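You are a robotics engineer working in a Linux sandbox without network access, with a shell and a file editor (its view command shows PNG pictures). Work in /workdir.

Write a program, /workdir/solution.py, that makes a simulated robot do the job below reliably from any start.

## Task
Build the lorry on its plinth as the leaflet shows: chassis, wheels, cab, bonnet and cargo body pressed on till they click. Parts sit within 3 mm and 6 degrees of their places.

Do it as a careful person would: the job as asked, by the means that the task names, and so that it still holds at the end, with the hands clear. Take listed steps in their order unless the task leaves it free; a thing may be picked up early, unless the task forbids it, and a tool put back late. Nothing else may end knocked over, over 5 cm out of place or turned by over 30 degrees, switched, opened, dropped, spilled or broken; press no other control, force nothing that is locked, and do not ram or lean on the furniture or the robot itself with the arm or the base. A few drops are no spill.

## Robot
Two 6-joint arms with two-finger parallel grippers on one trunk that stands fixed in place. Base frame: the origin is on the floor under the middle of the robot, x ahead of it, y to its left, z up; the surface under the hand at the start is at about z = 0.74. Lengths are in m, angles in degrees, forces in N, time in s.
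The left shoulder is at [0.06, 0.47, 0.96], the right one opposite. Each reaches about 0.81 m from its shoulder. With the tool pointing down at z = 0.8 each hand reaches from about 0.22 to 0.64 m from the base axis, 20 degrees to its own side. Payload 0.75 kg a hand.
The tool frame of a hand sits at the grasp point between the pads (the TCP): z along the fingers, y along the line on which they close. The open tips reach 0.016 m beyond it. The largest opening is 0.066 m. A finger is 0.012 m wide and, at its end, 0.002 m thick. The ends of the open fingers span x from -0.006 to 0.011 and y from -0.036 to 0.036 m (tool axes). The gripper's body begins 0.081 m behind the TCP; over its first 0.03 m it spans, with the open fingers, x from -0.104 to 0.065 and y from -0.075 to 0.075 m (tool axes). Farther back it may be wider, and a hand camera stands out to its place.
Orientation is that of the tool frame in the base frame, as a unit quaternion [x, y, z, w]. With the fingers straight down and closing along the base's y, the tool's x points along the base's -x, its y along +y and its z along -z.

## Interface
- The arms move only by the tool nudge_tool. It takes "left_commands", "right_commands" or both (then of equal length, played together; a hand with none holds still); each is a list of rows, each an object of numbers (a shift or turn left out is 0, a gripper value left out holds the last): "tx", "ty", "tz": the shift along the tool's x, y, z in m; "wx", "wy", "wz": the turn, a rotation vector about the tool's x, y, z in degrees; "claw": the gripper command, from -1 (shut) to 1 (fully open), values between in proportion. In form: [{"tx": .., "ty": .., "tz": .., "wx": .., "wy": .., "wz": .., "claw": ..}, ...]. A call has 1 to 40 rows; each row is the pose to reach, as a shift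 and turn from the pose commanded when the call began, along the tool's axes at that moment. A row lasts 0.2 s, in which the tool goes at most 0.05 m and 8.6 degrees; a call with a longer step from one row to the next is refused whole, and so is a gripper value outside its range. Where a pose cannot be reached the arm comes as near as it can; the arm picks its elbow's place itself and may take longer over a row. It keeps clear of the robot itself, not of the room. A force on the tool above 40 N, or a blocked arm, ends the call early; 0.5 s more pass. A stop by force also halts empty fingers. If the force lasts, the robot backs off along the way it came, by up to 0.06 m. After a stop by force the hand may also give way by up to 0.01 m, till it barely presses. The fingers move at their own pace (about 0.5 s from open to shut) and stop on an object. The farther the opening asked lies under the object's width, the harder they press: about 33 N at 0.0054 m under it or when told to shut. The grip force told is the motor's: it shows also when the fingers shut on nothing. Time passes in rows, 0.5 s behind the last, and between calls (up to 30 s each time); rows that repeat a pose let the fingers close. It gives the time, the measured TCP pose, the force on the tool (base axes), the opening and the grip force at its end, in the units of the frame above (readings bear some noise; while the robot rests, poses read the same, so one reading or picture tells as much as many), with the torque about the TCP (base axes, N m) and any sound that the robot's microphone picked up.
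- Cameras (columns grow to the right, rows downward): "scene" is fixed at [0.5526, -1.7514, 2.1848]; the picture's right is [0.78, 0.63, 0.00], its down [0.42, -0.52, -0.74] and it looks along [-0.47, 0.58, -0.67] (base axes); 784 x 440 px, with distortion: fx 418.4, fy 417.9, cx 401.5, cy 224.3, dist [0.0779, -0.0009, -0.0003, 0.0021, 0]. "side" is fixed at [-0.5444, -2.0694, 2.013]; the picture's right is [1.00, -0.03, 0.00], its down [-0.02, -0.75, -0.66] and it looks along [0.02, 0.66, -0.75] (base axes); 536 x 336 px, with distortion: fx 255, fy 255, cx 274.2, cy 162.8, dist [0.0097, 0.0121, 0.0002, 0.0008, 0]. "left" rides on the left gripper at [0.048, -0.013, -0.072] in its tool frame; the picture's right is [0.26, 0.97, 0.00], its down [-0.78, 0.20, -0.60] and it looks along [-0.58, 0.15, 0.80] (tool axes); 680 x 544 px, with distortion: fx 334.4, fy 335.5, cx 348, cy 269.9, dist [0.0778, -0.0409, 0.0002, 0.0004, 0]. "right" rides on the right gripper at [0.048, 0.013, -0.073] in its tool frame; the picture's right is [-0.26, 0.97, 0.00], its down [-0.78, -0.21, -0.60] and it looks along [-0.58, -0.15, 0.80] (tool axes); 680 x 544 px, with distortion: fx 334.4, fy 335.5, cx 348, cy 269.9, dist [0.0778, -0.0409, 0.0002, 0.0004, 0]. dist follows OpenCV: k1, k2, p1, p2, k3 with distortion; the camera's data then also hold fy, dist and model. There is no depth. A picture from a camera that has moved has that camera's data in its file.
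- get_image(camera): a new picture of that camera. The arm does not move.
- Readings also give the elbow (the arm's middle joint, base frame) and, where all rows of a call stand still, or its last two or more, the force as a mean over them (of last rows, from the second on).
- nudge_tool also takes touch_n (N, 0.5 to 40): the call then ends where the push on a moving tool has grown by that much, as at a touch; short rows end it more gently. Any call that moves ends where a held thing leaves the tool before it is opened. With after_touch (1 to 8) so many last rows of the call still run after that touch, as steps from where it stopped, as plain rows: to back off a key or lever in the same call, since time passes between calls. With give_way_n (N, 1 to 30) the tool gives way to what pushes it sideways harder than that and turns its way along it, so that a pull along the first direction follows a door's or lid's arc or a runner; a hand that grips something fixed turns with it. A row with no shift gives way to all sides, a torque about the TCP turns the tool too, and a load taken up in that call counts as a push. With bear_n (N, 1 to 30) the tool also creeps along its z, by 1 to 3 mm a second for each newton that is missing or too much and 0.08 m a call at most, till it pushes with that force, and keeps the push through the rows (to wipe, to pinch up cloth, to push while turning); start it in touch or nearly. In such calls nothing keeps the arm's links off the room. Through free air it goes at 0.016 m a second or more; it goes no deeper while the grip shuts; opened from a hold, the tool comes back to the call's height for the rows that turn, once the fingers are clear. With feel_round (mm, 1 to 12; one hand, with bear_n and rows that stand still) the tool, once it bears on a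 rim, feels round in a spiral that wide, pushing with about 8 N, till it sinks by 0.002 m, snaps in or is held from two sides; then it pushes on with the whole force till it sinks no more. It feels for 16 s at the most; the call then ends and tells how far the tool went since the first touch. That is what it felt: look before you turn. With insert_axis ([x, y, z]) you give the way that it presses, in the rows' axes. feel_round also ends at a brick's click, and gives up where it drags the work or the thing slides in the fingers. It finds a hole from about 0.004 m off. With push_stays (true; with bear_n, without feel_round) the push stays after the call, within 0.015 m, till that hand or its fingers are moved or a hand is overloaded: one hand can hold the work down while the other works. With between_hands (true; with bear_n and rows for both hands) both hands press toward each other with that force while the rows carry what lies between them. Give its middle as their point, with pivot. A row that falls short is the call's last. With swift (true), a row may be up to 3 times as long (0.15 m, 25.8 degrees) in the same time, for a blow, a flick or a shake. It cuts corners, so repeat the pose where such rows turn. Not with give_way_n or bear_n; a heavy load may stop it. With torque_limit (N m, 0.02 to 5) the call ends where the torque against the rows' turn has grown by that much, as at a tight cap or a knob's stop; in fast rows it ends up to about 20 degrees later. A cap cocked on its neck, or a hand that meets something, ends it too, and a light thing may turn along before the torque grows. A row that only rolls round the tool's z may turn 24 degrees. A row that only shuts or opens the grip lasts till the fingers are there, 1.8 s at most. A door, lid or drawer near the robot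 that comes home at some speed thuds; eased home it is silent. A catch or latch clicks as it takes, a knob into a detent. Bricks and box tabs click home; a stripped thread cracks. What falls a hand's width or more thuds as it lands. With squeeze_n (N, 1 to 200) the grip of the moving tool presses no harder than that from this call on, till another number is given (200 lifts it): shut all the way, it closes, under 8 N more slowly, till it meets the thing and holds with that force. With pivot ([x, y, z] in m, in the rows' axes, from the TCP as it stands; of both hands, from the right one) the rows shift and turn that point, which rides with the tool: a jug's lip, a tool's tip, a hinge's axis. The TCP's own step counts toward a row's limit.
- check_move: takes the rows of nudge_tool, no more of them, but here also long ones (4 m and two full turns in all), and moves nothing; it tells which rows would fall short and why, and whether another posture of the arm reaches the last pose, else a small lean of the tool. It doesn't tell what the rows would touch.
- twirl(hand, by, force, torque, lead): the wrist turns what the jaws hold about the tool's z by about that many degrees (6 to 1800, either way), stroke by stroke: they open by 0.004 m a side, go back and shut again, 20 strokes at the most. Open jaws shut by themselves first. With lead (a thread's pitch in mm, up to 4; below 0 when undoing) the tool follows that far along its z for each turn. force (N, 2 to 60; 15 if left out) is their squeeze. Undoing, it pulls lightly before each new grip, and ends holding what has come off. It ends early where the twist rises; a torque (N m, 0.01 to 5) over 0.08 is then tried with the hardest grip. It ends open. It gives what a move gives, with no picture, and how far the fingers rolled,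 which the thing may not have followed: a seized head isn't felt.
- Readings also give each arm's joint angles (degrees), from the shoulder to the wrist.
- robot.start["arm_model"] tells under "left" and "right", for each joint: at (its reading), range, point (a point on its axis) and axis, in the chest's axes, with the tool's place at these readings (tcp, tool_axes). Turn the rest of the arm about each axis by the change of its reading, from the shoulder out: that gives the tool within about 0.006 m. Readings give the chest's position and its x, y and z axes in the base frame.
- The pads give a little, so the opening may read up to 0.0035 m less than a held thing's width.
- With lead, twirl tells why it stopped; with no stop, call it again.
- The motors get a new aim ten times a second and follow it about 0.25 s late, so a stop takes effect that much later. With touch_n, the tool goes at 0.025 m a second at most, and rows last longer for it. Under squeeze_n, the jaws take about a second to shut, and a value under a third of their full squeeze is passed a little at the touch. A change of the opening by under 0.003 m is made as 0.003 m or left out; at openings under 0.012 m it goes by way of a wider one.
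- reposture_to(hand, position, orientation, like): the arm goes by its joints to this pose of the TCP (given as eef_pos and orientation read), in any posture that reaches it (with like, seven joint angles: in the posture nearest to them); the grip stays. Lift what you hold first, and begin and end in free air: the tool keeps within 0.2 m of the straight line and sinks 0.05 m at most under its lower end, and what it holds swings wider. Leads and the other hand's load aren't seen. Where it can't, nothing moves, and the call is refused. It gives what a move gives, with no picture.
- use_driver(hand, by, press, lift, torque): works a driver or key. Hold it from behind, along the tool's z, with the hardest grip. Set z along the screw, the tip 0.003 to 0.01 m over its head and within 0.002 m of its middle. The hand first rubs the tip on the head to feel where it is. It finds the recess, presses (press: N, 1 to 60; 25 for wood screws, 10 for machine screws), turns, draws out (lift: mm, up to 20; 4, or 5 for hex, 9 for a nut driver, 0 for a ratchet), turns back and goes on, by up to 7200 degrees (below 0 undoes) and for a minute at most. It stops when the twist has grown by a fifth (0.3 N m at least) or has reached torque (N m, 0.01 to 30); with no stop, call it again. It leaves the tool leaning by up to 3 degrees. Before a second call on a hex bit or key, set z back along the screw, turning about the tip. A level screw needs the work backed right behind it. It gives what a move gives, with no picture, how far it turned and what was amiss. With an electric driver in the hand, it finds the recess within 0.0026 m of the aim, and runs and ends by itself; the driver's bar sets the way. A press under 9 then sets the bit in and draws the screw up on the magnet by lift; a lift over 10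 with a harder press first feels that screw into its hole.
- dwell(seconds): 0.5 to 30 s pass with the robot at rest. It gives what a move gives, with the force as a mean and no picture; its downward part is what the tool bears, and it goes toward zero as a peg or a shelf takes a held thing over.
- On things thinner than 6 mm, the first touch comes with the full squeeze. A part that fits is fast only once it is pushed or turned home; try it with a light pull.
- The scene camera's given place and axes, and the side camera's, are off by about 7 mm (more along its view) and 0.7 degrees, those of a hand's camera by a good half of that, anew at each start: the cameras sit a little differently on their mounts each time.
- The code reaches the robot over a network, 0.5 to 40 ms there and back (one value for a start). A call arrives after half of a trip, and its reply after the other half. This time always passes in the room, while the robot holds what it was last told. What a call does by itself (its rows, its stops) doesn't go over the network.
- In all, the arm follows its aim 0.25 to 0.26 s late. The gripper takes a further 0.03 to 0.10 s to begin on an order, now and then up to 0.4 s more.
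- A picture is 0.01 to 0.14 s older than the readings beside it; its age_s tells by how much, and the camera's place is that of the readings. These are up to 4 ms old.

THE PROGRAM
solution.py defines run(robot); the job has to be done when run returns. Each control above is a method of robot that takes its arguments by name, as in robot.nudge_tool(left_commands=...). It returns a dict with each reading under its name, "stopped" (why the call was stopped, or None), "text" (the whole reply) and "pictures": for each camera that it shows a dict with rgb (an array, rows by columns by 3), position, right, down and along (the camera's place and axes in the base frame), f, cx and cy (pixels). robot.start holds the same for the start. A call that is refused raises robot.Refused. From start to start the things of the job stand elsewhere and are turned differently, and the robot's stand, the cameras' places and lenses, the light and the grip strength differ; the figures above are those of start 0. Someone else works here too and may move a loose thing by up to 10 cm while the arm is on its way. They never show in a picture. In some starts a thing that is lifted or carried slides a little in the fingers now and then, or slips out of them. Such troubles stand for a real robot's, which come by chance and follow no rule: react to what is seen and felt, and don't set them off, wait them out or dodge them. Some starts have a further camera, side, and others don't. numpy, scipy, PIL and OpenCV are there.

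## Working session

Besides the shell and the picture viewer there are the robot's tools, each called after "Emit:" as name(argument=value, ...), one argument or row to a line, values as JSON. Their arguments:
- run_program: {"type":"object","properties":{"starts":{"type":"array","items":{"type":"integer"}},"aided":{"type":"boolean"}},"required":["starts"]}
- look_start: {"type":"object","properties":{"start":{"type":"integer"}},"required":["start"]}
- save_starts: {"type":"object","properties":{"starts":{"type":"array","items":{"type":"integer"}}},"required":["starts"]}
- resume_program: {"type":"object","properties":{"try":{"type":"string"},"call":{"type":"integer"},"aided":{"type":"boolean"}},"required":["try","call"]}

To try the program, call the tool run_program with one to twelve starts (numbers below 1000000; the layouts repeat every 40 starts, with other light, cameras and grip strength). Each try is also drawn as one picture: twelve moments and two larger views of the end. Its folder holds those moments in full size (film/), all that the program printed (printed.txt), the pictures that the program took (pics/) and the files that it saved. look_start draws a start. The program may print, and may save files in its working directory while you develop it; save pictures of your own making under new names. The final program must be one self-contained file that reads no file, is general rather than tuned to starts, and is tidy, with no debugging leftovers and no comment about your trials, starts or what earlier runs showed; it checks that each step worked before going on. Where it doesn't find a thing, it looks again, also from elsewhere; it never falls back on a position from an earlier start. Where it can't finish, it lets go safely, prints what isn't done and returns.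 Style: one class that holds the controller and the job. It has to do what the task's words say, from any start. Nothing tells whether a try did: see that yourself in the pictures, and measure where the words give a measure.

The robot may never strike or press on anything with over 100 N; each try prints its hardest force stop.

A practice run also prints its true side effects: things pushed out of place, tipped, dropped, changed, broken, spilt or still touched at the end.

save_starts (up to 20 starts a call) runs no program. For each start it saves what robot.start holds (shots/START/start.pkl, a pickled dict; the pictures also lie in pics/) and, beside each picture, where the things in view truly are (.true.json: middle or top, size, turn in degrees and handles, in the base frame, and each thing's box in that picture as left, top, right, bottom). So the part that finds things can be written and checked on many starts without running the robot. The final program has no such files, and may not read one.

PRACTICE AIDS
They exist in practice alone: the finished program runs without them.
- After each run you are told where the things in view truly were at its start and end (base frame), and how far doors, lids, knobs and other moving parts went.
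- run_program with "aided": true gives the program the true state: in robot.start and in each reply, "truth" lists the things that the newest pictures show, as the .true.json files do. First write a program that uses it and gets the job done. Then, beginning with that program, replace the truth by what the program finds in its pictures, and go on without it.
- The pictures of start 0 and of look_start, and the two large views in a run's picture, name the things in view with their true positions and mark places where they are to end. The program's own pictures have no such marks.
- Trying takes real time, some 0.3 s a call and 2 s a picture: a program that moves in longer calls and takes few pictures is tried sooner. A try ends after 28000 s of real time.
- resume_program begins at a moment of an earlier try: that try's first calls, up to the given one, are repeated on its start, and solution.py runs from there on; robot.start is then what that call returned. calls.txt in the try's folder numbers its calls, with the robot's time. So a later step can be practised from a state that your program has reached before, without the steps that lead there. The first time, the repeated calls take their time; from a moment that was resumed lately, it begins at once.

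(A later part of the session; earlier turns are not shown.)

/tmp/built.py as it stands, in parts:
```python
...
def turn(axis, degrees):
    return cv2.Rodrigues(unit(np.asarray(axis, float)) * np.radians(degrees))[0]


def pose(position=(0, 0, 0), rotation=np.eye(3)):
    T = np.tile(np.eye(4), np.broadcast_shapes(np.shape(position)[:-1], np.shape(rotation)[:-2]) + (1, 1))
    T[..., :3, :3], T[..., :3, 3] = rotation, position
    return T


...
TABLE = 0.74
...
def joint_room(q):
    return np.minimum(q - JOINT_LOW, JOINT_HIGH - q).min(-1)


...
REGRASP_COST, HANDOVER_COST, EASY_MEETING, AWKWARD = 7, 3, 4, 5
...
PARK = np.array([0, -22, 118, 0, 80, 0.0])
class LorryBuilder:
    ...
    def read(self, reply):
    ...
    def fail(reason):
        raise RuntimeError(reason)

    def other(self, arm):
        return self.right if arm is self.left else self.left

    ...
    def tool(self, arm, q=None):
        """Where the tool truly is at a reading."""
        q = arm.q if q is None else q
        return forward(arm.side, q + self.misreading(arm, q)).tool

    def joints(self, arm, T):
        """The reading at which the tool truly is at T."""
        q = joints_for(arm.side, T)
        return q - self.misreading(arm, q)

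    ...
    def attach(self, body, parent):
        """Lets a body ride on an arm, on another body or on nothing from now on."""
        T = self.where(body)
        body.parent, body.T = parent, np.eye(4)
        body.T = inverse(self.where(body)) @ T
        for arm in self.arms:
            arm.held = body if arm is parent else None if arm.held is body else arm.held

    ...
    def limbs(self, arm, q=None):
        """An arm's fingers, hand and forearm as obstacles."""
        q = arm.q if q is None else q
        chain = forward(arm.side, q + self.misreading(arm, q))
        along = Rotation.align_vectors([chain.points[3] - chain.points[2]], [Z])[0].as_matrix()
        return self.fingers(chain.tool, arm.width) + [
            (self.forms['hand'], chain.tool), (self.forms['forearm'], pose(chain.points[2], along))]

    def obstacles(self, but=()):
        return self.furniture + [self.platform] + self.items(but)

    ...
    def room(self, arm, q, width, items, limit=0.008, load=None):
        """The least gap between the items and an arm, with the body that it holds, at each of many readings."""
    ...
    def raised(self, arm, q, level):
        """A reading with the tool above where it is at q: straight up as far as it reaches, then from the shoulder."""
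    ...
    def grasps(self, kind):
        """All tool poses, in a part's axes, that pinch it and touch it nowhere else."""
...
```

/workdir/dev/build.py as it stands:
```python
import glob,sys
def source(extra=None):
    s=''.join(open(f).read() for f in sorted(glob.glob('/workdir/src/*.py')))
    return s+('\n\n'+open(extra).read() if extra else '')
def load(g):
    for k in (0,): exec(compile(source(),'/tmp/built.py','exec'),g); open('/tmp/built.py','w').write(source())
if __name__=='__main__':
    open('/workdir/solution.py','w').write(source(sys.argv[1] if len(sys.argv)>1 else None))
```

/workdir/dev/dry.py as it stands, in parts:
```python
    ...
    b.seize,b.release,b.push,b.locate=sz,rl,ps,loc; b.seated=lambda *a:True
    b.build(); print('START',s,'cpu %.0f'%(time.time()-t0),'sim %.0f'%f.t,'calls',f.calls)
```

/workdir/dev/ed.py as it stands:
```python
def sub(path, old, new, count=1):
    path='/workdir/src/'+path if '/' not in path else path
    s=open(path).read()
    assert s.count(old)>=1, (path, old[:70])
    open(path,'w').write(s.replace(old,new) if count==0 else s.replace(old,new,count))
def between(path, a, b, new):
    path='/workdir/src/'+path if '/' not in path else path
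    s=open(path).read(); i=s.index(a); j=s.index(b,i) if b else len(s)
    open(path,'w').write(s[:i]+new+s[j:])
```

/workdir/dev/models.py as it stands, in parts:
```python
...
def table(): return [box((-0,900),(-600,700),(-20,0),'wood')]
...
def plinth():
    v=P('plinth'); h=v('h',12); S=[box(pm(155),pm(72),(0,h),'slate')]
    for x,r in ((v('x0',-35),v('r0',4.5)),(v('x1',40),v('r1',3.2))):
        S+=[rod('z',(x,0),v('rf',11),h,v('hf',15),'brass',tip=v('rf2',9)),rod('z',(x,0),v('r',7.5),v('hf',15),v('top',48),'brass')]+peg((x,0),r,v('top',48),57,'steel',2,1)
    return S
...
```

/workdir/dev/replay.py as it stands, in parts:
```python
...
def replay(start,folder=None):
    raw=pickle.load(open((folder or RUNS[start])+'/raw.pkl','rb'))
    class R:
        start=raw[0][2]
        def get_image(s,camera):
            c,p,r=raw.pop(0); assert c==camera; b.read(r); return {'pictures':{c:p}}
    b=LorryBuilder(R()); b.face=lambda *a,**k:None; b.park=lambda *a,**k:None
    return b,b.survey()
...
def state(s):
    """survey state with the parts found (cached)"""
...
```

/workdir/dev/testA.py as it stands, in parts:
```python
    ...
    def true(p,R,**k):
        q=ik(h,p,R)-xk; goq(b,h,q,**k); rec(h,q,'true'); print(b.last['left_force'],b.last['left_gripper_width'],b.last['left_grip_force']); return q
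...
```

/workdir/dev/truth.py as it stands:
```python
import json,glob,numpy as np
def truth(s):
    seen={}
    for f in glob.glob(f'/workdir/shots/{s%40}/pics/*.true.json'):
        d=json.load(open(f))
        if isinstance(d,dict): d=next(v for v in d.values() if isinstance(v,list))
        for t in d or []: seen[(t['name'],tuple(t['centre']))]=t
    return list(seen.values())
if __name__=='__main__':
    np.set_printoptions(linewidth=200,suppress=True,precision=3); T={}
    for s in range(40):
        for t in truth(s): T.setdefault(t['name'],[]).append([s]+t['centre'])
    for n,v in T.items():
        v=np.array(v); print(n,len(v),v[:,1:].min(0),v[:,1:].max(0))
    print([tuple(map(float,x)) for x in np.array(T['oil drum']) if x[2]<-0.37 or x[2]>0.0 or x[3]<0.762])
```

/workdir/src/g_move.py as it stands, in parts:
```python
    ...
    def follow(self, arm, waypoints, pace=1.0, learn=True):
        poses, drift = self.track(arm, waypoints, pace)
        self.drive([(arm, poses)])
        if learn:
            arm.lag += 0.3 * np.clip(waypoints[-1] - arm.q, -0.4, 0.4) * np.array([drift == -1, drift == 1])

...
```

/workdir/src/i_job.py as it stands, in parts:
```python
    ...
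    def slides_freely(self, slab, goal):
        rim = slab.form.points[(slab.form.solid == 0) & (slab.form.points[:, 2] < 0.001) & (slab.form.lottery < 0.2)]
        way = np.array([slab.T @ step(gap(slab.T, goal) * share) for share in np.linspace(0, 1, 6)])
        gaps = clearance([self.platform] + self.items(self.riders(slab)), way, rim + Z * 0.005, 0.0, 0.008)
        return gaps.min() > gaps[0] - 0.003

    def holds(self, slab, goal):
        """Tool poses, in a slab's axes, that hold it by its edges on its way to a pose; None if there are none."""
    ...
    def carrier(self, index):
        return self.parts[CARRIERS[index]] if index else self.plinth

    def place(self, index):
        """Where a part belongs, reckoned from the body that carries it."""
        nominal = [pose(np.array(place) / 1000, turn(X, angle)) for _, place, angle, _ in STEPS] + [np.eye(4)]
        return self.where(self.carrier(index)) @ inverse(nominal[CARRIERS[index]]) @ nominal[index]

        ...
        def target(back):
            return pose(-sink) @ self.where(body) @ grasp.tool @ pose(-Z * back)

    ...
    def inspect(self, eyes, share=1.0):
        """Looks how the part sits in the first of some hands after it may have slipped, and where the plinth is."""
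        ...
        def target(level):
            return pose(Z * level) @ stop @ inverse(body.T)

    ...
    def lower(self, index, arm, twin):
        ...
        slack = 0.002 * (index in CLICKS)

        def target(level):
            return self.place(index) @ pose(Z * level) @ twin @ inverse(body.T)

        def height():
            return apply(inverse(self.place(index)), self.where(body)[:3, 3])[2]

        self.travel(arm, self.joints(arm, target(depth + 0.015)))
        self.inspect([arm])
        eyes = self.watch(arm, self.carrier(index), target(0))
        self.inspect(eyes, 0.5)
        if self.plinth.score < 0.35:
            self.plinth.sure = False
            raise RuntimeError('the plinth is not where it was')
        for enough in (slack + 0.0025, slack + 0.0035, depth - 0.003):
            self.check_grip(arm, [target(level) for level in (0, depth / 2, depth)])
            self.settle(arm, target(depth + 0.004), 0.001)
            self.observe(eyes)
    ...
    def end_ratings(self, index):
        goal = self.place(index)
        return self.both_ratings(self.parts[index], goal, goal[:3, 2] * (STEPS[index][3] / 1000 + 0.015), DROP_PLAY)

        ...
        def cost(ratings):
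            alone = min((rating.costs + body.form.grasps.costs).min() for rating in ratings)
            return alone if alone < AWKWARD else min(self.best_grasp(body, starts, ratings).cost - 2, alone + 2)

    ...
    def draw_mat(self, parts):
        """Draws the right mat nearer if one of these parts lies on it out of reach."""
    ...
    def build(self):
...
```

```bash
cd /workdir; cat > /tmp/e2.py <<'EOF'
from ed import *
between('i_job.py','''        present, options = cost(ends), []
''','''    def draw_mat(self, parts):
''','''        def cost_at(station):
            self.plinth.T = station
            ratings, self.plinth.T = self.end_ratings(index), here
            return cost(ratings)

        present = cost(ends)
        nearest = max(self.table[1][0, 3] - (0.14 if self.parts[8].fitted else 0.08), 0.35)
        between = (self.mats[0].T[1, 3] + self.mats[1].T[1, 3]) / 2
        for x in np.arange(nearest, max(here[0, 3] - 0.025, nearest + 0.001), 0.03) if present > AWKWARD else ():
            options = [(cost_at(station) + 20 * abs(aside) + 0.04 * abs(yaw), station)
                       for aside in (0, -0.02, 0.02) for yaw in (0, -8, 8)
                       for station in [pose((x, between + aside, TABLE), turn(Z, yaw))]
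                       if self.slides_freely(self.plinth, station)]
            for worth, station in sorted(options, key=lambda option: option[0]):
                if worth < present - 1 and self.holds(self.plinth, station):
                    return station
        return None

''')
EOF
dev/py /tmp/e2.py; (timeout 560 dev/py dry.py 11 > /tmp/d6.txt 2>&1 &) ; timeout 550 dev/py dry.py 13 > /tmp/d13.txt 2>&1; sleep 5; tail -n 14 /tmp/d13.txt; cat /tmp/d6.txt
```

```text
  564 11 seat: plan left 9.0 regrasp False hands 1 [-7.3 -0.  -1.2] [ 79.6   0.  161.4]
  635 12 windscreen: plan right 1.2 regrasp False hands 0 [-0.   7.9 38.7] [ 114.9 -114.9   22.9]
  674 13 roof: plan right 5.8 regrasp False hands 0 [ 0.  -7.9 16.2] [-114.9 -114.9  -22.9]
  716 14 tank: station [-117.1   -1.6   -0. ] [-0.  -0.   8.3]
  716 14 tank: shove plinth [-117.1   -1.6   -0. ] [-0.  -0.   8.3]
  762 14 tank: plan left 5.0 regrasp True hands 0 [ 0.  -2.  33.4] [123.4 123.4  -8.1]
  783 14 tank: plan left 1.1 regrasp False hands 0 [ 9.6  0.  31.7] [  -0. -165.   -0.]
  813 15 cargo: plan right 0.9 regrasp False hands 0 [ -6.6 -48.2  39.7] [178.5   0.   23.5]
  870 16 drum: plan right 2.8 regrasp False hands 0 [10.2  0.  37.3] [  -0.  -142.5   -0. ]
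  901 17 drum: plan right 0.9 regrasp False hands 0 [ 0.4  0.  42.5] [  0. 165.   0.]
  934 18 wheel: plan right 4.3 regrasp False hands 0 [ 1.3 -0.  12.5] [-176.5   -0.    35.1]
  974 19 tailgate: plan right 4.0 regrasp False hands 0 [ -0.  -25.9  30. ] [-100.8  100.8   41.8]
 1010 end: shove plinth [116.1 -15.2   0. ] [ 0.   0.  -8.3]
START 13 cpu 194 sim 1058 calls 581
    6 survey: shove right mat [-60.    0.4   0. ] [0. 0. 0.]
   46 0 chassis: plan left 1.4 regrasp False hands 0 [-11.9  -0.   27.7] [176.5   0.   35.1]
   75 1 wheel: plan left 0.8 regrasp False hands 0 [10.7 -0.   6.6] [-142.8   -0.   109.6]
  140 2 wheel: plan left 1.4 regrasp False hands 0 [-10.7   0.    6.6] [  0. 105.   0.]
  200 3 wheel: plan right 1.8 regrasp False hands 0 [11.7  0.   4.4] [  -0.  -127.5   -0. ]
  272 4 wheel: station [-76.1 -12.4  -0.1] [-0.  -0.   1.9]
  272 4 wheel: shove plinth [-76.1 -12.4  -0.1] [-0.  -0.   1.9]
  315 4 wheel: plan right 1.6 regrasp False hands 0 [ 9.7 -0.   7.9] [-149.7   -0.   100. ]
  380 5 radiator: plan left 0.3 regrasp False hands 0 [ 0.  -5.1 41.4] [-123.4 -123.4   -8.1]
  412 6 engine: plan left 0.4 regrasp False hands 0 [ 3.6  0.  27. ] [  0. 180.   0.]
  448 7 cab: plan left 2.3 regrasp False hands 0 [-3.3 44.5 41.5] [  0.  157.5   0. ]
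  508 8 bonnet: plan left 0.3 regrasp False hands 0 [ 6.   0.  47.4] [  0.  172.5   0. ]
  548 9 steering: plan left 2.1 regrasp False hands 0 [-5.1 -0.  46.9] [179.6   0.   11.8]
  590 10 seat: plan left 8.6 regrasp False hands 1 [ 0.  12.4  9. ] [ 63.7  63.7 -72.7]
  664 11 seat: plan left 8.3 regrasp True hands 0 [11.1  0.  50. ] [  0. 180.   0.]
  694 11 seat: plan left 4.5 regrasp False hands 0 [-5.5 -0.  44.9] [166.3   0.   68.9]
  712 11 seat: SETBACK RuntimeError('no clear way') 
    at persist><lambda>>fit>insert>lower>travel>fail
  726 11 seat: plan left 5.1 regrasp False hands 0 [-5.5 -0.  44.9] [166.3   0.   68.9]
  739 11 seat: SETBACK RuntimeError('no clear way') 
    at persist><lambda>>fit>insert>lower>travel>fail
  753 11 seat: plan left 5.8 regrasp False hands 0 [-5.5 -0.  44.9] [166.3   0.   68.9]
  766 11 seat: SETBACK RuntimeError('no clear way') 
    at persist><lambda>>fit>insert>lower>travel>fail
  780 11 seat: plan left 6.5 regrasp False hands 0 [-5.5 -0.  44.9] [166.3   0.   68.9]
  793 11 seat: SETBACK RuntimeError('no clear way') 
    at persist><lambda>>fit>insert>lower>travel>fail
  807 11 seat: plan left 7.2 regrasp False hands 0 [-5.5 -0.  44.9] [166.3   0.   68.9]
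  820 11 seat: SETBACK RuntimeError('no clear way') 
    at persist><lambda>>fit>insert>lower>travel>fail
Not done: step 11 seat
  820 end: shove plinth [76.5  9.9  0.1] [ 0.   0.  -1.9]
  865 end: shove right mat [60.  -0.4 -0. ] [-0.  0.  0.]
START 11 cpu 125 sim 913 calls 500
```

```bash
cd /workdir; cat > /tmp/p4.py <<'EOF'
src=open('/workdir/dev/dry.py').read().replace("b.build();","hook(b); b.build();")
def hook(b):
    travel=b.travel
    def tv(arm,q):
        try: return travel(arm,q)
        except RuntimeError:
            self=b; items=self.obstacles([arm.held]) + self.limbs(self.other(arm))
            print('q',arm.q,q, self.tool(arm,q))
            for height in (0, 0.05, 0.1, 0.16, 0.22):
                top = max(self.tool(arm)[2, 3], self.tool(arm, q)[2, 3]) + height
                route = [arm.q] + [self.raised(arm, end, top) for end in (arm.q, q) if height] + [q]
                path = np.vstack([np.linspace(a, b, int(np.abs(b - a).max() / 1.5) + 2) for a, b in zip(route, route[1:])])
                gaps = self.room(arm, path, arm.width, items, 0.025, arm.held)
                print(height,np.array(route),(gaps*1e3).round()[-40:]); k=gaps.argmin(); print(self.tool(arm,path[k])[:3,3],[ (i,round(1e3*self.room(arm,path[k:k+1],arm.width,[it],0.025,arm.held)[0],1)) for i,it in enumerate(items) if self.room(arm,path[k:k+1],arm.width,[it],0.025,arm.held)[0]<0.005])
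            raise SystemExit
    b.travel=tv
import sys; sys.argv=['x','11']
exec(src)
EOF
dev/py /tmp/p4.py | tail -50
```

```text
    6 survey: shove right mat [-60.    0.4   0. ] [0. 0. 0.]
   46 0 chassis: plan left 1.4 regrasp False hands 0 [-11.9  -0.   27.7] [176.5   0.   35.1]
   75 1 wheel: plan left 0.8 regrasp False hands 0 [10.7 -0.   6.6] [-142.8   -0.   109.6]
  140 2 wheel: plan left 1.4 regrasp False hands 0 [-10.7   0.    6.6] [  0. 105.   0.]
  200 3 wheel: plan right 1.8 regrasp False hands 0 [11.7  0.   4.4] [  -0.  -127.5   -0. ]
  272 4 wheel: station [-76.1 -12.4  -0.1] [-0.  -0.   1.9]
  272 4 wheel: shove plinth [-76.1 -12.4  -0.1] [-0.  -0.   1.9]
  315 4 wheel: plan right 1.6 regrasp False hands 0 [ 9.7 -0.   7.9] [-149.7   -0.   100. ]
  380 5 radiator: plan left 0.3 regrasp False hands 0 [ 0.  -5.1 41.4] [-123.4 -123.4   -8.1]
  412 6 engine: plan left 0.4 regrasp False hands 0 [ 3.6  0.  27. ] [  0. 180.   0.]
  448 7 cab: plan left 2.3 regrasp False hands 0 [-3.3 44.5 41.5] [  0.  157.5   0. ]
  508 8 bonnet: plan left 0.3 regrasp False hands 0 [ 6.   0.  47.4] [  0.  172.5   0. ]
  548 9 steering: plan left 2.1 regrasp False hands 0 [-5.1 -0.  46.9] [179.6   0.   11.8]
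  590 10 seat: plan left 8.6 regrasp False hands 1 [ 0.  12.4  9. ] [ 63.7  63.7 -72.7]
  664 11 seat: plan left 8.3 regrasp True hands 0 [11.1  0.  50. ] [  0. 180.   0.]
  694 11 seat: plan left 4.5 regrasp False hands 0 [-5.5 -0.  44.9] [166.3   0.   68.9]
q [ -0. -22. 118.   0.  80.  -0.] [ 57.3  33.9  87.9 -53.2  45.1 -88.1] [[ 0.7  0.   0.7  0.5]
 [ 0.  -1.   0.   0.1]
 [ 0.7  0.  -0.7  0.9]
 [ 0.   0.   0.   1. ]]
0 [[ -0.  -22.  118.    0.   80.   -0. ]
 [ 57.3  33.9  87.9 -53.2  45.1 -88.1]] [25. 25. 25. 25. 25. 25. 25. 25. 25. 25. 25. 25. 25. 25. 25. 25. 25. 25. 25. 25. 25. 25. 25. 25. 25. 25. 25. 25. 25. 25. 25. 25. 24. 15.  6. -2. -2. -2. -4.  2.]
[0.5 0.1 0.9] [(14, np.float64(-3.6))]
0.05 [[  -0.   -22.   118.     0.    80.    -0. ]
 [  -0.   -22.2  108.6    0.    89.6   -0.5]
 [  57.3   22.9   65.6  -36.8   68.  -117.5]
 [  57.3   33.9   87.9  -53.2   45.1  -88.1]] [25. 25. 25. 25. 25. 25. 25. 25. 25. 25. 25. 25. 25. 25. 25. 25. 25. 25. 25. 25. 25. 25. 25. 25. 25. 25. 25. 25. 25. 25. 25. 25. 25. 17.  9.  3. -1. -2.  0.  2.]
[0.5 0.1 0.9] [(14, np.float64(-1.7))]
0.1 [[  -0.   -22.   118.     0.    80.    -0. ]
 [  -0.   -20.9   97.8   -0.    99.    -1. ]
 [  57.3   24.3   53.6  -34.8   76.2 -124.3]
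 [  57.3   33.9   87.9  -53.2   45.1  -88.1]] [25. 25. 25. 25. 25. 25. 25. 25. 25. 25. 25. 25. 25. 25. 25. 25. 25. 25. 25. 25. 25. 25. 25. 25. 25. 25. 25. 25. 25. 25. 25. 25. 25. 17. 12.  3. -1. -2. -1.  2.]
[0.5 0.1 0.9] [(14, np.float64(-1.7))]
0.16 [[  -0.   -22.   118.     0.    80.    -0. ]
 [  -0.   -17.2   82.6   -0.2  110.6   -1.6]
 [  57.3   13.4   62.3  -36.1   70.4 -119.6]
 [  57.3   33.9   87.9  -53.2   45.1  -88.1]] [25. 25. 25. 25. 25. 25. 25. 25. 25. 25. 25. 25. 25. 25. 25. 25. 25. 25. 25. 25. 25. 25. 25. 25. 25. 25. 25. 25. 25. 25. 25. 25. 25. 25. 25. 15.  7. -1. -1.  2.]
[0.5 0.1 0.9] [(14, np.float64(-0.8))]
0.22 [[  -0.   -22.   118.     0.    80.    -0. ]
 [  -0.   -32.7   84.2   -0.2  109.4   -1.6]
 [  57.3   13.3   51.3  -34.6   77.6 -125.5]
 [  57.3   33.9   87.9  -53.2   45.1  -88.1]] [25. 25. 25. 25. 25. 25. 25. 25. 25. 25. 25. 25. 25. 25. 25. 25. 25. 25. 25. 25. 25. 25. 25. 25. 25. 25. 25. 25. 25. 25. 25. 25. 25. 25. 25. 15.  7. -1. -1.  2.]
[0.5 0.1 0.9] [(14, np.float64(-1.3))]
```

```bash
cd /workdir; cat > /tmp/e2.py <<'EOF'
from ed import *
sub('i_job.py','''        self.travel(arm, self.joints(arm, target(depth + 0.015)))
        self.inspect([arm])
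''','''        hovers = self.joints(arm, pose(np.outer([0, 0.01, 0.025, 0.045, 0.06], Z)) @ target(depth + 0.015))
        gaps = self.room(arm, hovers, arm.width, self.obstacles([body]), 0.006, body)
        self.travel(arm, hovers[np.argmax(gaps - (joint_room(hovers) < -2))])
        self.inspect([arm])
''')
EOF
dev/py /tmp/e2.py; (timeout 560 dev/py dry.py 3 > /tmp/d6.txt 2>&1 &) ; timeout 550 dev/py dry.py 11 > /tmp/d13.txt 2>&1; sleep 5; tail -n 17 /tmp/d13.txt; cat /tmp/d6.txt
```

```text
  775 13 roof: plan right 7.0 regrasp False hands 0 [  0.  -27.9  16.2] [-114.9 -114.9  -22.9]
  813 14 tank: station [-60.  20.   0.] [0. 0. 0.]
  813 14 tank: shove plinth [-60.  20.   0.] [0. 0. 0.]
  856 14 tank: plan left 8.2 regrasp True hands 0 [-1.3  0.  33.5] [  0.  157.5   0. ]
  876 14 tank: plan left 3.9 regrasp False hands 0 [-6.6 -0.  31.7] [178.5   0.   23.5]
  911 15 cargo: plan right 6.7 regrasp False hands 0 [-32.9 -48.2  38.7] [176.5   0.   35.1]
  971 16 drum: plan right 6.0 regrasp False hands 0 [ 4.4 -0.  41.7] [-170.4   -0.    57.9]
 1007 17 drum: plan right 3.7 regrasp False hands 0 [-9.1 -0.  38.6] [173.9   0.   46.6]
 1041 18 wheel: plan right 11.2 regrasp True hands 0 [-5.9  0.  13. ] [  0. 135.   0.]
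 1070 18 wheel: plan left 5.7 regrasp False hands 0 [ 5.9 -0.  13. ] [-166.3   -0.    68.9]
 1116 19 tailgate: plan right 6.0 regrasp False hands 1 [-0.  -4.4 30.7] [-105.7  105.7   35.9]
 1136 19 tailgate: SETBACK RuntimeError('no clear way') 
    at persist><lambda>>fit>hand_over>sz>seize>travel>fail
 1161 19 tailgate: plan right 5.7 regrasp False hands 1 [-0.  10.2 26.3] [ 105.7 -105.7   35.9]
 1218 end: shove plinth [136.5 -10.1   0.1] [ 0.   0.  -1.9]
 1268 end: shove right mat [60.  -0.4 -0. ] [-0.  0.  0.]
START 11 cpu 222 sim 1314 calls 688
    6 0 chassis: plan left 0.3 regrasp False hands 0 [-9.1 -0.  29.4] [179.6   0.   11.8]
   36 1 wheel: plan left 1.7 regrasp False hands 0 [-12.    0.    3.6] [ 0. 90.  0.]
  106 2 wheel: plan left 0.6 regrasp False hands 0 [-12.4  -0.   -2. ] [135.3   0.  118.7]
  173 3 wheel: plan right 1.4 regrasp False hands 0 [-10.7   0.    6.6] [  0. 105.   0.]
  244 4 wheel: plan right 0.9 regrasp False hands 0 [-12.5  -0.   -0.4] [142.8   0.  109.6]
  301 4 wheel: SETBACK RuntimeError('no clear way') 
    at persist><lambda>>fit>insert>press_home>park>travel>fail
  322 4 wheel: plan right 1.0 regrasp False hands 0 [12.5  0.  -0.4] [  -0. -105.   -0.]
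  375 4 wheel: SETBACK RuntimeError('no clear way') 
    at persist><lambda>>fit>insert>press_home>park>travel>fail
  396 4 wheel: plan right 1.0 regrasp False hands 0 [10.7 -0.   6.6] [-142.8   -0.   109.6]
  452 5 radiator: plan left 1.0 regrasp False hands 0 [-0.   6.6 40.7] [ 119.3 -119.3   15.7]
  484 6 engine: plan left 0.4 regrasp False hands 0 [ 5.1  0.  26.4] [  -0.  -172.5   -0. ]
  522 7 cab: plan left 0.2 regrasp False hands 0 [ 0.  -3.6 47. ] [127.3 127.3   0. ]
  554 8 bonnet: plan left 0.5 regrasp False hands 0 [ 9.1  0.  46.4] [  -0.  -172.5   -0. ]
  596 9 steering: plan left 1.2 regrasp False hands 0 [-3.6 -0.  47.5] [180.   0.   0.]
  632 10 seat: plan left 33.7 regrasp True hands 0 [ 2.4 -0.  49.4] [179.6   0.   11.8]
  662 10 seat: plan left 34.3 regrasp True hands 0 [ 8.5  5.1 44.4] [ 123.4 -123.4    8.1]
  680 10 seat: plan left 34.3 regrasp True hands 0 [ 8.5 -2.  45.4] [123.4 123.4  -8.1]
  700 10 seat: plan left 34.4 regrasp True hands 0 [11.1  0.  50. ] [  0. 180.   0.]
  734 10 seat: plan left 34.3 regrasp True hands 0 [ 8.5 -6.6 43.7] [-119.3 -119.3  -15.7]
```

```bash
cd /workdir; cat /tmp/d6.txt | tail -22; ps aux | grep dry.py | head
```

```text
  106 2 wheel: plan left 0.6 regrasp False hands 0 [-12.4  -0.   -2. ] [135.3   0.  118.7]
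  173 3 wheel: plan right 1.4 regrasp False hands 0 [-10.7   0.    6.6] [  0. 105.   0.]
  244 4 wheel: plan right 0.9 regrasp False hands 0 [-12.5  -0.   -0.4] [142.8   0.  109.6]
  301 4 wheel: SETBACK RuntimeError('no clear way') 
    at persist><lambda>>fit>insert>press_home>park>travel>fail
  322 4 wheel: plan right 1.0 regrasp False hands 0 [12.5  0.  -0.4] [  -0. -105.   -0.]
  375 4 wheel: SETBACK RuntimeError('no clear way') 
    at persist><lambda>>fit>insert>press_home>park>travel>fail
  396 4 wheel: plan right 1.0 regrasp False hands 0 [10.7 -0.   6.6] [-142.8   -0.   109.6]
  452 5 radiator: plan left 1.0 regrasp False hands 0 [-0.   6.6 40.7] [ 119.3 -119.3   15.7]
  484 6 engine: plan left 0.4 regrasp False hands 0 [ 5.1  0.  26.4] [  -0.  -172.5   -0. ]
  522 7 cab: plan left 0.2 regrasp False hands 0 [ 0.  -3.6 47. ] [127.3 127.3   0. ]
  554 8 bonnet: plan left 0.5 regrasp False hands 0 [ 9.1  0.  46.4] [  -0.  -172.5   -0. ]
  596 9 steering: plan left 1.2 regrasp False hands 0 [-3.6 -0.  47.5] [180.   0.   0.]
  632 10 seat: plan left 33.7 regrasp True hands 0 [ 2.4 -0.  49.4] [179.6   0.   11.8]
  662 10 seat: plan left 34.3 regrasp True hands 0 [ 8.5  5.1 44.4] [ 123.4 -123.4    8.1]
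  680 10 seat: plan left 34.3 regrasp True hands 0 [ 8.5 -2.  45.4] [123.4 123.4  -8.1]
  700 10 seat: plan left 34.4 regrasp True hands 0 [11.1  0.  50. ] [  0. 180.   0.]
  734 10 seat: plan left 34.3 regrasp True hands 0 [ 8.5 -6.6 43.7] [-119.3 -119.3  -15.7]
  751 10 seat: plan left 34.4 regrasp True hands 0 [ 8.5  0.4 45.5] [-119.3  119.3   15.7]
Not done: step 10 seat
START 3 cpu 231 sim 777 calls 474
agent    13727  0.0  0.0   4320  2648 ?        S    02:55   0:00 grep dry.py
```

```bash
cd /workdir; cat > /tmp/p5.py <<'EOF'
exec(open('/workdir/dev/replay.py').read())
b=state(3)
for a in b.arms: a.q=PARK.copy(); a.calibration[:]=0
print(b.plinth.T[:3,3],[m.T[:3,3] for m in b.mats])
for p in b.parts: p.found=False
home=b.plinth.T.copy()
for i,p in enumerate(b.parts):
    row=[]
    if i in (9,10,11,12,13,14,18,19):
      for x in (0.35,0.37,0.39,0.41,0.44,0.47,0.5):
        b.plinth.T=pose((x,home[1,3],TABLE))
        r=b.end_ratings(i); row.append('%4.1f/%4.1f'%tuple((k.costs+p.form.grasps.costs).min() for k in r))
      print(i,p.kind.ljust(10),'  '.join(row),flush=True)
    p.T=b.place(i); p.found=True; b.attach(p,b.carrier(i)); p.fitted=True
EOF
dev/py /tmp/p5.py; python3 - <<'EOF'
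import json,glob
for s in (3,28,2,5,7,9,12,31):
    f=glob.glob(f'/workdir/shots/{s}/pics/*scene*.true.json')[0]; d=json.load(open(f)); d=d if isinstance(d,list) else next(v for v in d.values() if isinstance(v,list))
    print(s,[(x['name'],x.get('centre') or x.get('top')) for x in d if 'plinth' in x['name'] or 'mat' in x['name']])
EOF
```

```text
[0.35 0.05 0.74] [array([0.35, 0.33, 0.74]), array([ 0.35, -0.23,  0.74])]
9 steering    1.0/ 1.3   1.0/ 1.5   1.0/ 1.8   1.1/ 2.0   1.3/ 2.5   1.7/ 2.7   1.8/ 3.0
10 seat        inf/ inf   3.8/ 3.9   3.8/ 3.9   3.8/ 4.0   3.8/ 4.0   3.9/ 4.2   3.9/ 4.4
11 seat        inf/ inf   3.8/ 4.2   3.8/ 4.3   3.8/ 4.4   3.8/ 4.7   3.8/ 5.1   3.9/ inf
12 windscreen  0.1/ 0.3   0.1/ 0.3   0.1/ 0.4   0.1/ 0.4   0.2/ 0.5   0.2/ 0.6   0.3/ 0.8
13 roof        1.0/ 1.9   1.1/ 2.1   1.1/ 2.2   1.2/ 2.4   1.4/ 2.7   1.7/ 3.1   2.1/ 3.5
14 tank        1.0/ inf   1.4/ inf   2.4/ inf   inf/ inf   inf/ inf   inf/ inf   inf/ inf
18 wheel       0.6/ 3.7   0.7/ inf   0.9/ inf   1.1/ inf   1.8/ inf   4.1/ inf   inf/ inf
19 tailgate    1.4/ 2.3   1.5/ 2.7   1.7/ 3.3   1.9/ inf   inf/ inf   inf/ inf   inf/ inf
3 [('slate plinth', [0.362, 0.045, 0.768])]
28 [('slate plinth', [0.37, 0.053, 0.768])]
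2 [('slate plinth', [0.404, 0.054, 0.768])]
5 [('slate plinth', [0.4, 0.106, 0.768])]
7 [('slate plinth', [0.415, 0.087, 0.768])]
9 [('slate plinth', [0.408, 0.093, 0.768])]
12 [('slate plinth', [0.408, 0.1, 0.768])]
31 [('slate plinth', [0.408, 0.083, 0.768])]
```

```bash
cd /workdir; cat > /tmp/e2.py <<'EOF'
from ed import *
sub('i_job.py','''np.arange(nearest, max(here[0, 3] - 0.025, nearest + 0.001), 0.03) if''','''np.arange(nearest, here[0, 3] + 0.05, 0.03) if''')
EOF
dev/py /tmp/e2.py; sed -i "s/sys.argv=\['x','11'\]/sys.argv=['x','3']/; s/(gaps\*1e3).round()\[-40:\]/(gaps*1e3).round()[:40]/" /tmp/p4.py; dev/py /tmp/p4.py | tail -36
```

```text
    6 0 chassis: plan left 0.3 regrasp False hands 0 [-9.1 -0.  29.4] [179.6   0.   11.8]
   36 1 wheel: plan left 1.7 regrasp False hands 0 [-12.    0.    3.6] [ 0. 90.  0.]
  106 2 wheel: plan left 0.6 regrasp False hands 0 [-12.4  -0.   -2. ] [135.3   0.  118.7]
  173 3 wheel: plan right 1.4 regrasp False hands 0 [-10.7   0.    6.6] [  0. 105.   0.]
  244 4 wheel: plan right 0.9 regrasp False hands 0 [-12.5  -0.   -0.4] [142.8   0.  109.6]
q [ 69.5  28.5  92.9 -20.1  50.6 -74.6] [  0. -22. 118.   0.  80.   0.] [[-1.   0.   0.   0.3]
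 [ 0.   1.   0.1  0.5]
 [-0.   0.1 -1.   1. ]
 [ 0.   0.   0.   1. ]]
0 [[ 69.5  28.5  92.9 -20.1  50.6 -74.6]
 [  0.  -22.  118.    0.   80.    0. ]] [ 15.  18.  16.   7.   6.  -6. -17. -18. -17. -16. -14.  -2.  11.  15.  10.   6.   8.  13.  23.  25.  25.  25.  25.  25.  25.  25.  25.  25.  25.  25.  25.  25.  25.  25.  25.  25.  25.  25.  25.
  25.]
[0.3 0.1 0.9] [(31, np.float64(-17.6))]
0.05 [[ 69.5  28.5  92.9 -20.1  50.6 -74.6]
 [ 69.5  18.8  62.8 -15.3  87.9 -89.5]
 [  0.  -22.2 108.6   0.   89.6  -0.6]
 [  0.  -22.  118.    0.   80.    0. ]] [15. 23. 24. 24. 19. 11.  4.  0. -3. -5. -2.  2.  7. 12. 17. 23. 25. 25. 25. 25. 25. 25. 25. 25. 25. 25. 25. 25. 25. 25. 25. 25. 25. 25. 25. 25. 25. 25. 25. 25.]
[0.3 0.  0.9] [(32, np.float64(-5.3))]
0.1 [[ 69.5  28.5  92.9 -20.1  50.6 -74.6]
 [ 69.5  22.   48.1 -15.7  98.9 -93.2]
 [  0.  -20.9  97.9  -0.1  99.   -1.2]
 [  0.  -22.  118.    0.   80.    0. ]] [ 15.  23.  23.  22.  20.  13.   6.  -1.  -4.  -8. -10.  -9.  -5.  -1.   2.   6.  11.  16.  21.  25.  25.  25.  25.  25.  25.  25.  25.  25.  25.  25.  25.  25.  25.  25.  25.  25.  25.  25.  25.
  25.]
[0.3 0.  0.9] [(32, np.float64(-10.1))]
0.16 [[ 69.5  28.5  92.9 -20.1  50.6 -74.6]
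 [ 69.5   7.   60.8 -15.3  89.5 -90. ]
 [  0.  -17.3  82.7  -0.3 110.5  -2. ]
 [  0.  -22.  118.    0.   80.    0. ]] [15. 24. 25. 17.  6.  2. -3.  4. 10. 18. 25. 25. 25. 25. 25. 25. 25. 25. 25. 25. 25. 25. 25. 25. 25. 25. 25. 25. 25. 25. 25. 25. 25. 25. 25. 25. 25. 25. 25. 25.]
[0.3 0.  0.9] [(32, np.float64(-2.8))]
0.22 [[ 69.5  28.5  92.9 -20.1  50.6 -74.6]
 [ 69.5   7.7  48.  -15.7  98.9 -93.3]
 [  0.  -33.3  84.4  -0.3 109.3  -1.9]
 [  0.  -22.  118.    0.   80.    0. ]] [15. 24. 24. 18.  8.  1. -2. -3.  2.  8. 14. 21. 24. 25. 25. 25. 25. 25. 25. 25. 25. 25. 25. 25. 25. 25. 25. 25. 25. 25. 25. 25. 25. 25. 25. 25. 25. 25. 25. 25.]
[0.3 0.  0.9] [(32, np.float64(-3.4))]
```

```bash
cd /workdir; cat > /tmp/e2.py <<'EOF'
from ed import *
between('g_move.py','''    def route(self, arm, q):
''','''    def raised(self, arm, q, level):
''','''    def route(self, arm, q):
        """Waypoints of the lowest clear way to a reading, with the hand drawn back at its ends if need be; or none."""
        items, options = self.obstacles([arm.held]) + self.limbs(self.other(arm)), []
        for backs in ((0, 0), (0, 0.07), (0.07, 0), (0.07, 0.07)):
            ends = [self.joints(arm, self.tool(arm, end) @ pose(-Z * back)) if back else end
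                    for end, back in zip((arm.q, q), backs)]
            if any(back and joint_room(end) < -3 for end, back in zip(ends, backs)):
                continue
            for height in (0, 0.05, 0.1, 0.16, 0.22):
                top = self.tool(arm, np.array(ends))[:, 2, 3].max() + height
                route = [arm.q, ends[0]] + [self.raised(arm, end, top) for end in ends if height] + [ends[1], q]
                route = route[:1] + [b for a, b in zip(route, route[1:]) if a is not b]
                path = np.vstack([np.linspace(a, b, int(np.abs(b - a).max() / 1.5) + 2) for a, b in zip(route, route[1:])])
                gaps = self.room(arm, path, arm.width, items, 0.025, arm.held)
                tips = self.tool(arm, path)[:, :3, 3]
                wanted = np.minimum(*[gaps[k] - 0.002 + 0.15 * np.linalg.norm(tips - tips[k], axis=1) for k in (0, -1)])
                if gaps.min() > min(gaps[0], gaps[-1], 0.002) - 0.001:
                    options.append(((gaps - np.minimum(wanted, 0.024)).min(), route))
                    if options[-1][0] > 0:
                        break
            if options:
                return max(options, key=lambda option: option[0])[1][1:]
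        return []

    def travel(self, arm, q):
        """Goes a clear way to a reading; if there is none, by way of the parking place or with the other arm parked."""
        route = self.route(arm, q)
        if not route:
            mover = self.other(arm) if q is PARK else arm
            self.follow(mover, self.route(mover, PARK) or self.fail('no clear way'))
        self.follow(arm, route or self.route(arm, q) or self.fail('no clear way'))

''')
EOF
dev/py /tmp/e2.py;  (timeout 560 dev/py dry.py 3 > /tmp/d6.txt 2>&1 &) ; timeout 550 dev/py dry.py 11 > /tmp/d13.txt 2>&1; sleep 5; tail -n 8 /tmp/d13.txt; cat /tmp/d6.txt
```

```text
  971 16 drum: plan right 6.0 regrasp False hands 0 [ 4.4 -0.  41.7] [-170.4   -0.    57.9]
 1007 17 drum: plan right 3.7 regrasp False hands 0 [-9.1 -0.  38.6] [173.9   0.   46.6]
 1041 18 wheel: plan right 11.2 regrasp True hands 0 [-5.9  0.  13. ] [  0. 135.   0.]
 1070 18 wheel: plan left 5.7 regrasp False hands 0 [ 5.9 -0.  13. ] [-166.3   -0.    68.9]
 1116 19 tailgate: plan right 6.0 regrasp False hands 1 [-0.  -4.4 30.7] [-105.7  105.7   35.9]
 1186 end: shove plinth [136.5 -10.1   0.1] [ 0.   0.  -1.9]
 1236 end: shove right mat [60.  -0.4 -0. ] [-0.  0.  0.]
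START 11 cpu 208 sim 1283 calls 669
    6 0 chassis: plan left 0.3 regrasp False hands 0 [-9.1 -0.  29.4] [179.6   0.   11.8]
   36 1 wheel: plan left 1.7 regrasp False hands 0 [-12.    0.    3.6] [ 0. 90.  0.]
  106 2 wheel: plan left 0.6 regrasp False hands 0 [-12.4  -0.   -2. ] [135.3   0.  118.7]
  173 3 wheel: plan right 1.4 regrasp False hands 0 [-10.7   0.    6.6] [  0. 105.   0.]
  244 4 wheel: plan right 0.9 regrasp False hands 0 [-12.5  -0.   -0.4] [142.8   0.  109.6]
  313 5 radiator: plan left 1.0 regrasp False hands 0 [-0.   6.6 40.7] [ 119.3 -119.3   15.7]
  344 6 engine: plan left 0.4 regrasp False hands 0 [ 5.1  0.  26.4] [  -0.  -172.5   -0. ]
  381 7 cab: plan left 0.2 regrasp False hands 0 [ 0.  -3.6 47. ] [127.3 127.3   0. ]
  414 8 bonnet: plan left 0.5 regrasp False hands 0 [ 9.1  0.  46.4] [  -0.  -172.5   -0. ]
  459 9 steering: plan left 1.2 regrasp False hands 0 [-3.6 -0.  47.5] [180.   0.   0.]
  506 10 seat: station [26.3 -1.2  0. ] [-0.  -0.  -1.9]
  506 10 seat: shove plinth [26.3 -1.2  0. ] [-0.  -0.  -1.9]
  542 10 seat: plan left 8.3 regrasp True hands 0 [ 2.4 -0.  49.4] [179.6   0.   11.8]
  563 10 seat: plan left 4.5 regrasp False hands 0 [-5.5 -0.  44.9] [166.3   0.   68.9]
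  591 11 seat: plan left 5.5 regrasp False hands 0 [-5.5 -0.  44.9] [166.3   0.   68.9]
  637 12 windscreen: plan right 0.5 regrasp False hands 0 [ 0.  -0.4 41.5] [119.3 119.3 -15.7]
  674 13 roof: plan right 3.7 regrasp False hands 0 [ 0.  -5.1 17.9] [-123.4 -123.4   -8.1]
  709 14 tank: plan left 5.6 regrasp True hands 0 [-5.1 -0.  32.4] [179.6   0.   11.8]
  737 14 tank: plan left 1.9 regrasp False hands 0 [ 9.6  0.  31.7] [  -0. -165.   -0.]
  763 15 cargo: plan left 0.7 regrasp False hands 0 [-6.6 48.2 39.7] [178.5   0.   23.5]
  829 16 drum: plan left 2.6 regrasp False hands 0 [-4.4  0.  41.7] [  0.  142.5   0. ]
  859 17 drum: plan right 1.4 regrasp False hands 0 [ 0.4  0.  42.5] [  0. 165.   0.]
  894 18 wheel: plan right 6.0 regrasp True hands 0 [-5.1 -0.  11.4] [179.6   0.   11.8]
  919 18 wheel: plan left 1.8 regrasp False hands 0 [-0.4 -0.  12.5] [-178.5   -0.    23.5]
  957 19 tailgate: plan right 3.9 regrasp False hands 0 [ 0.  25.9 30. ] [100.8 100.8 -41.8]
  989 end: shove plinth [-26.3   0.3  -0. ] [0.  0.  1.9]
START 3 cpu 212 sim 1033 calls 573
```

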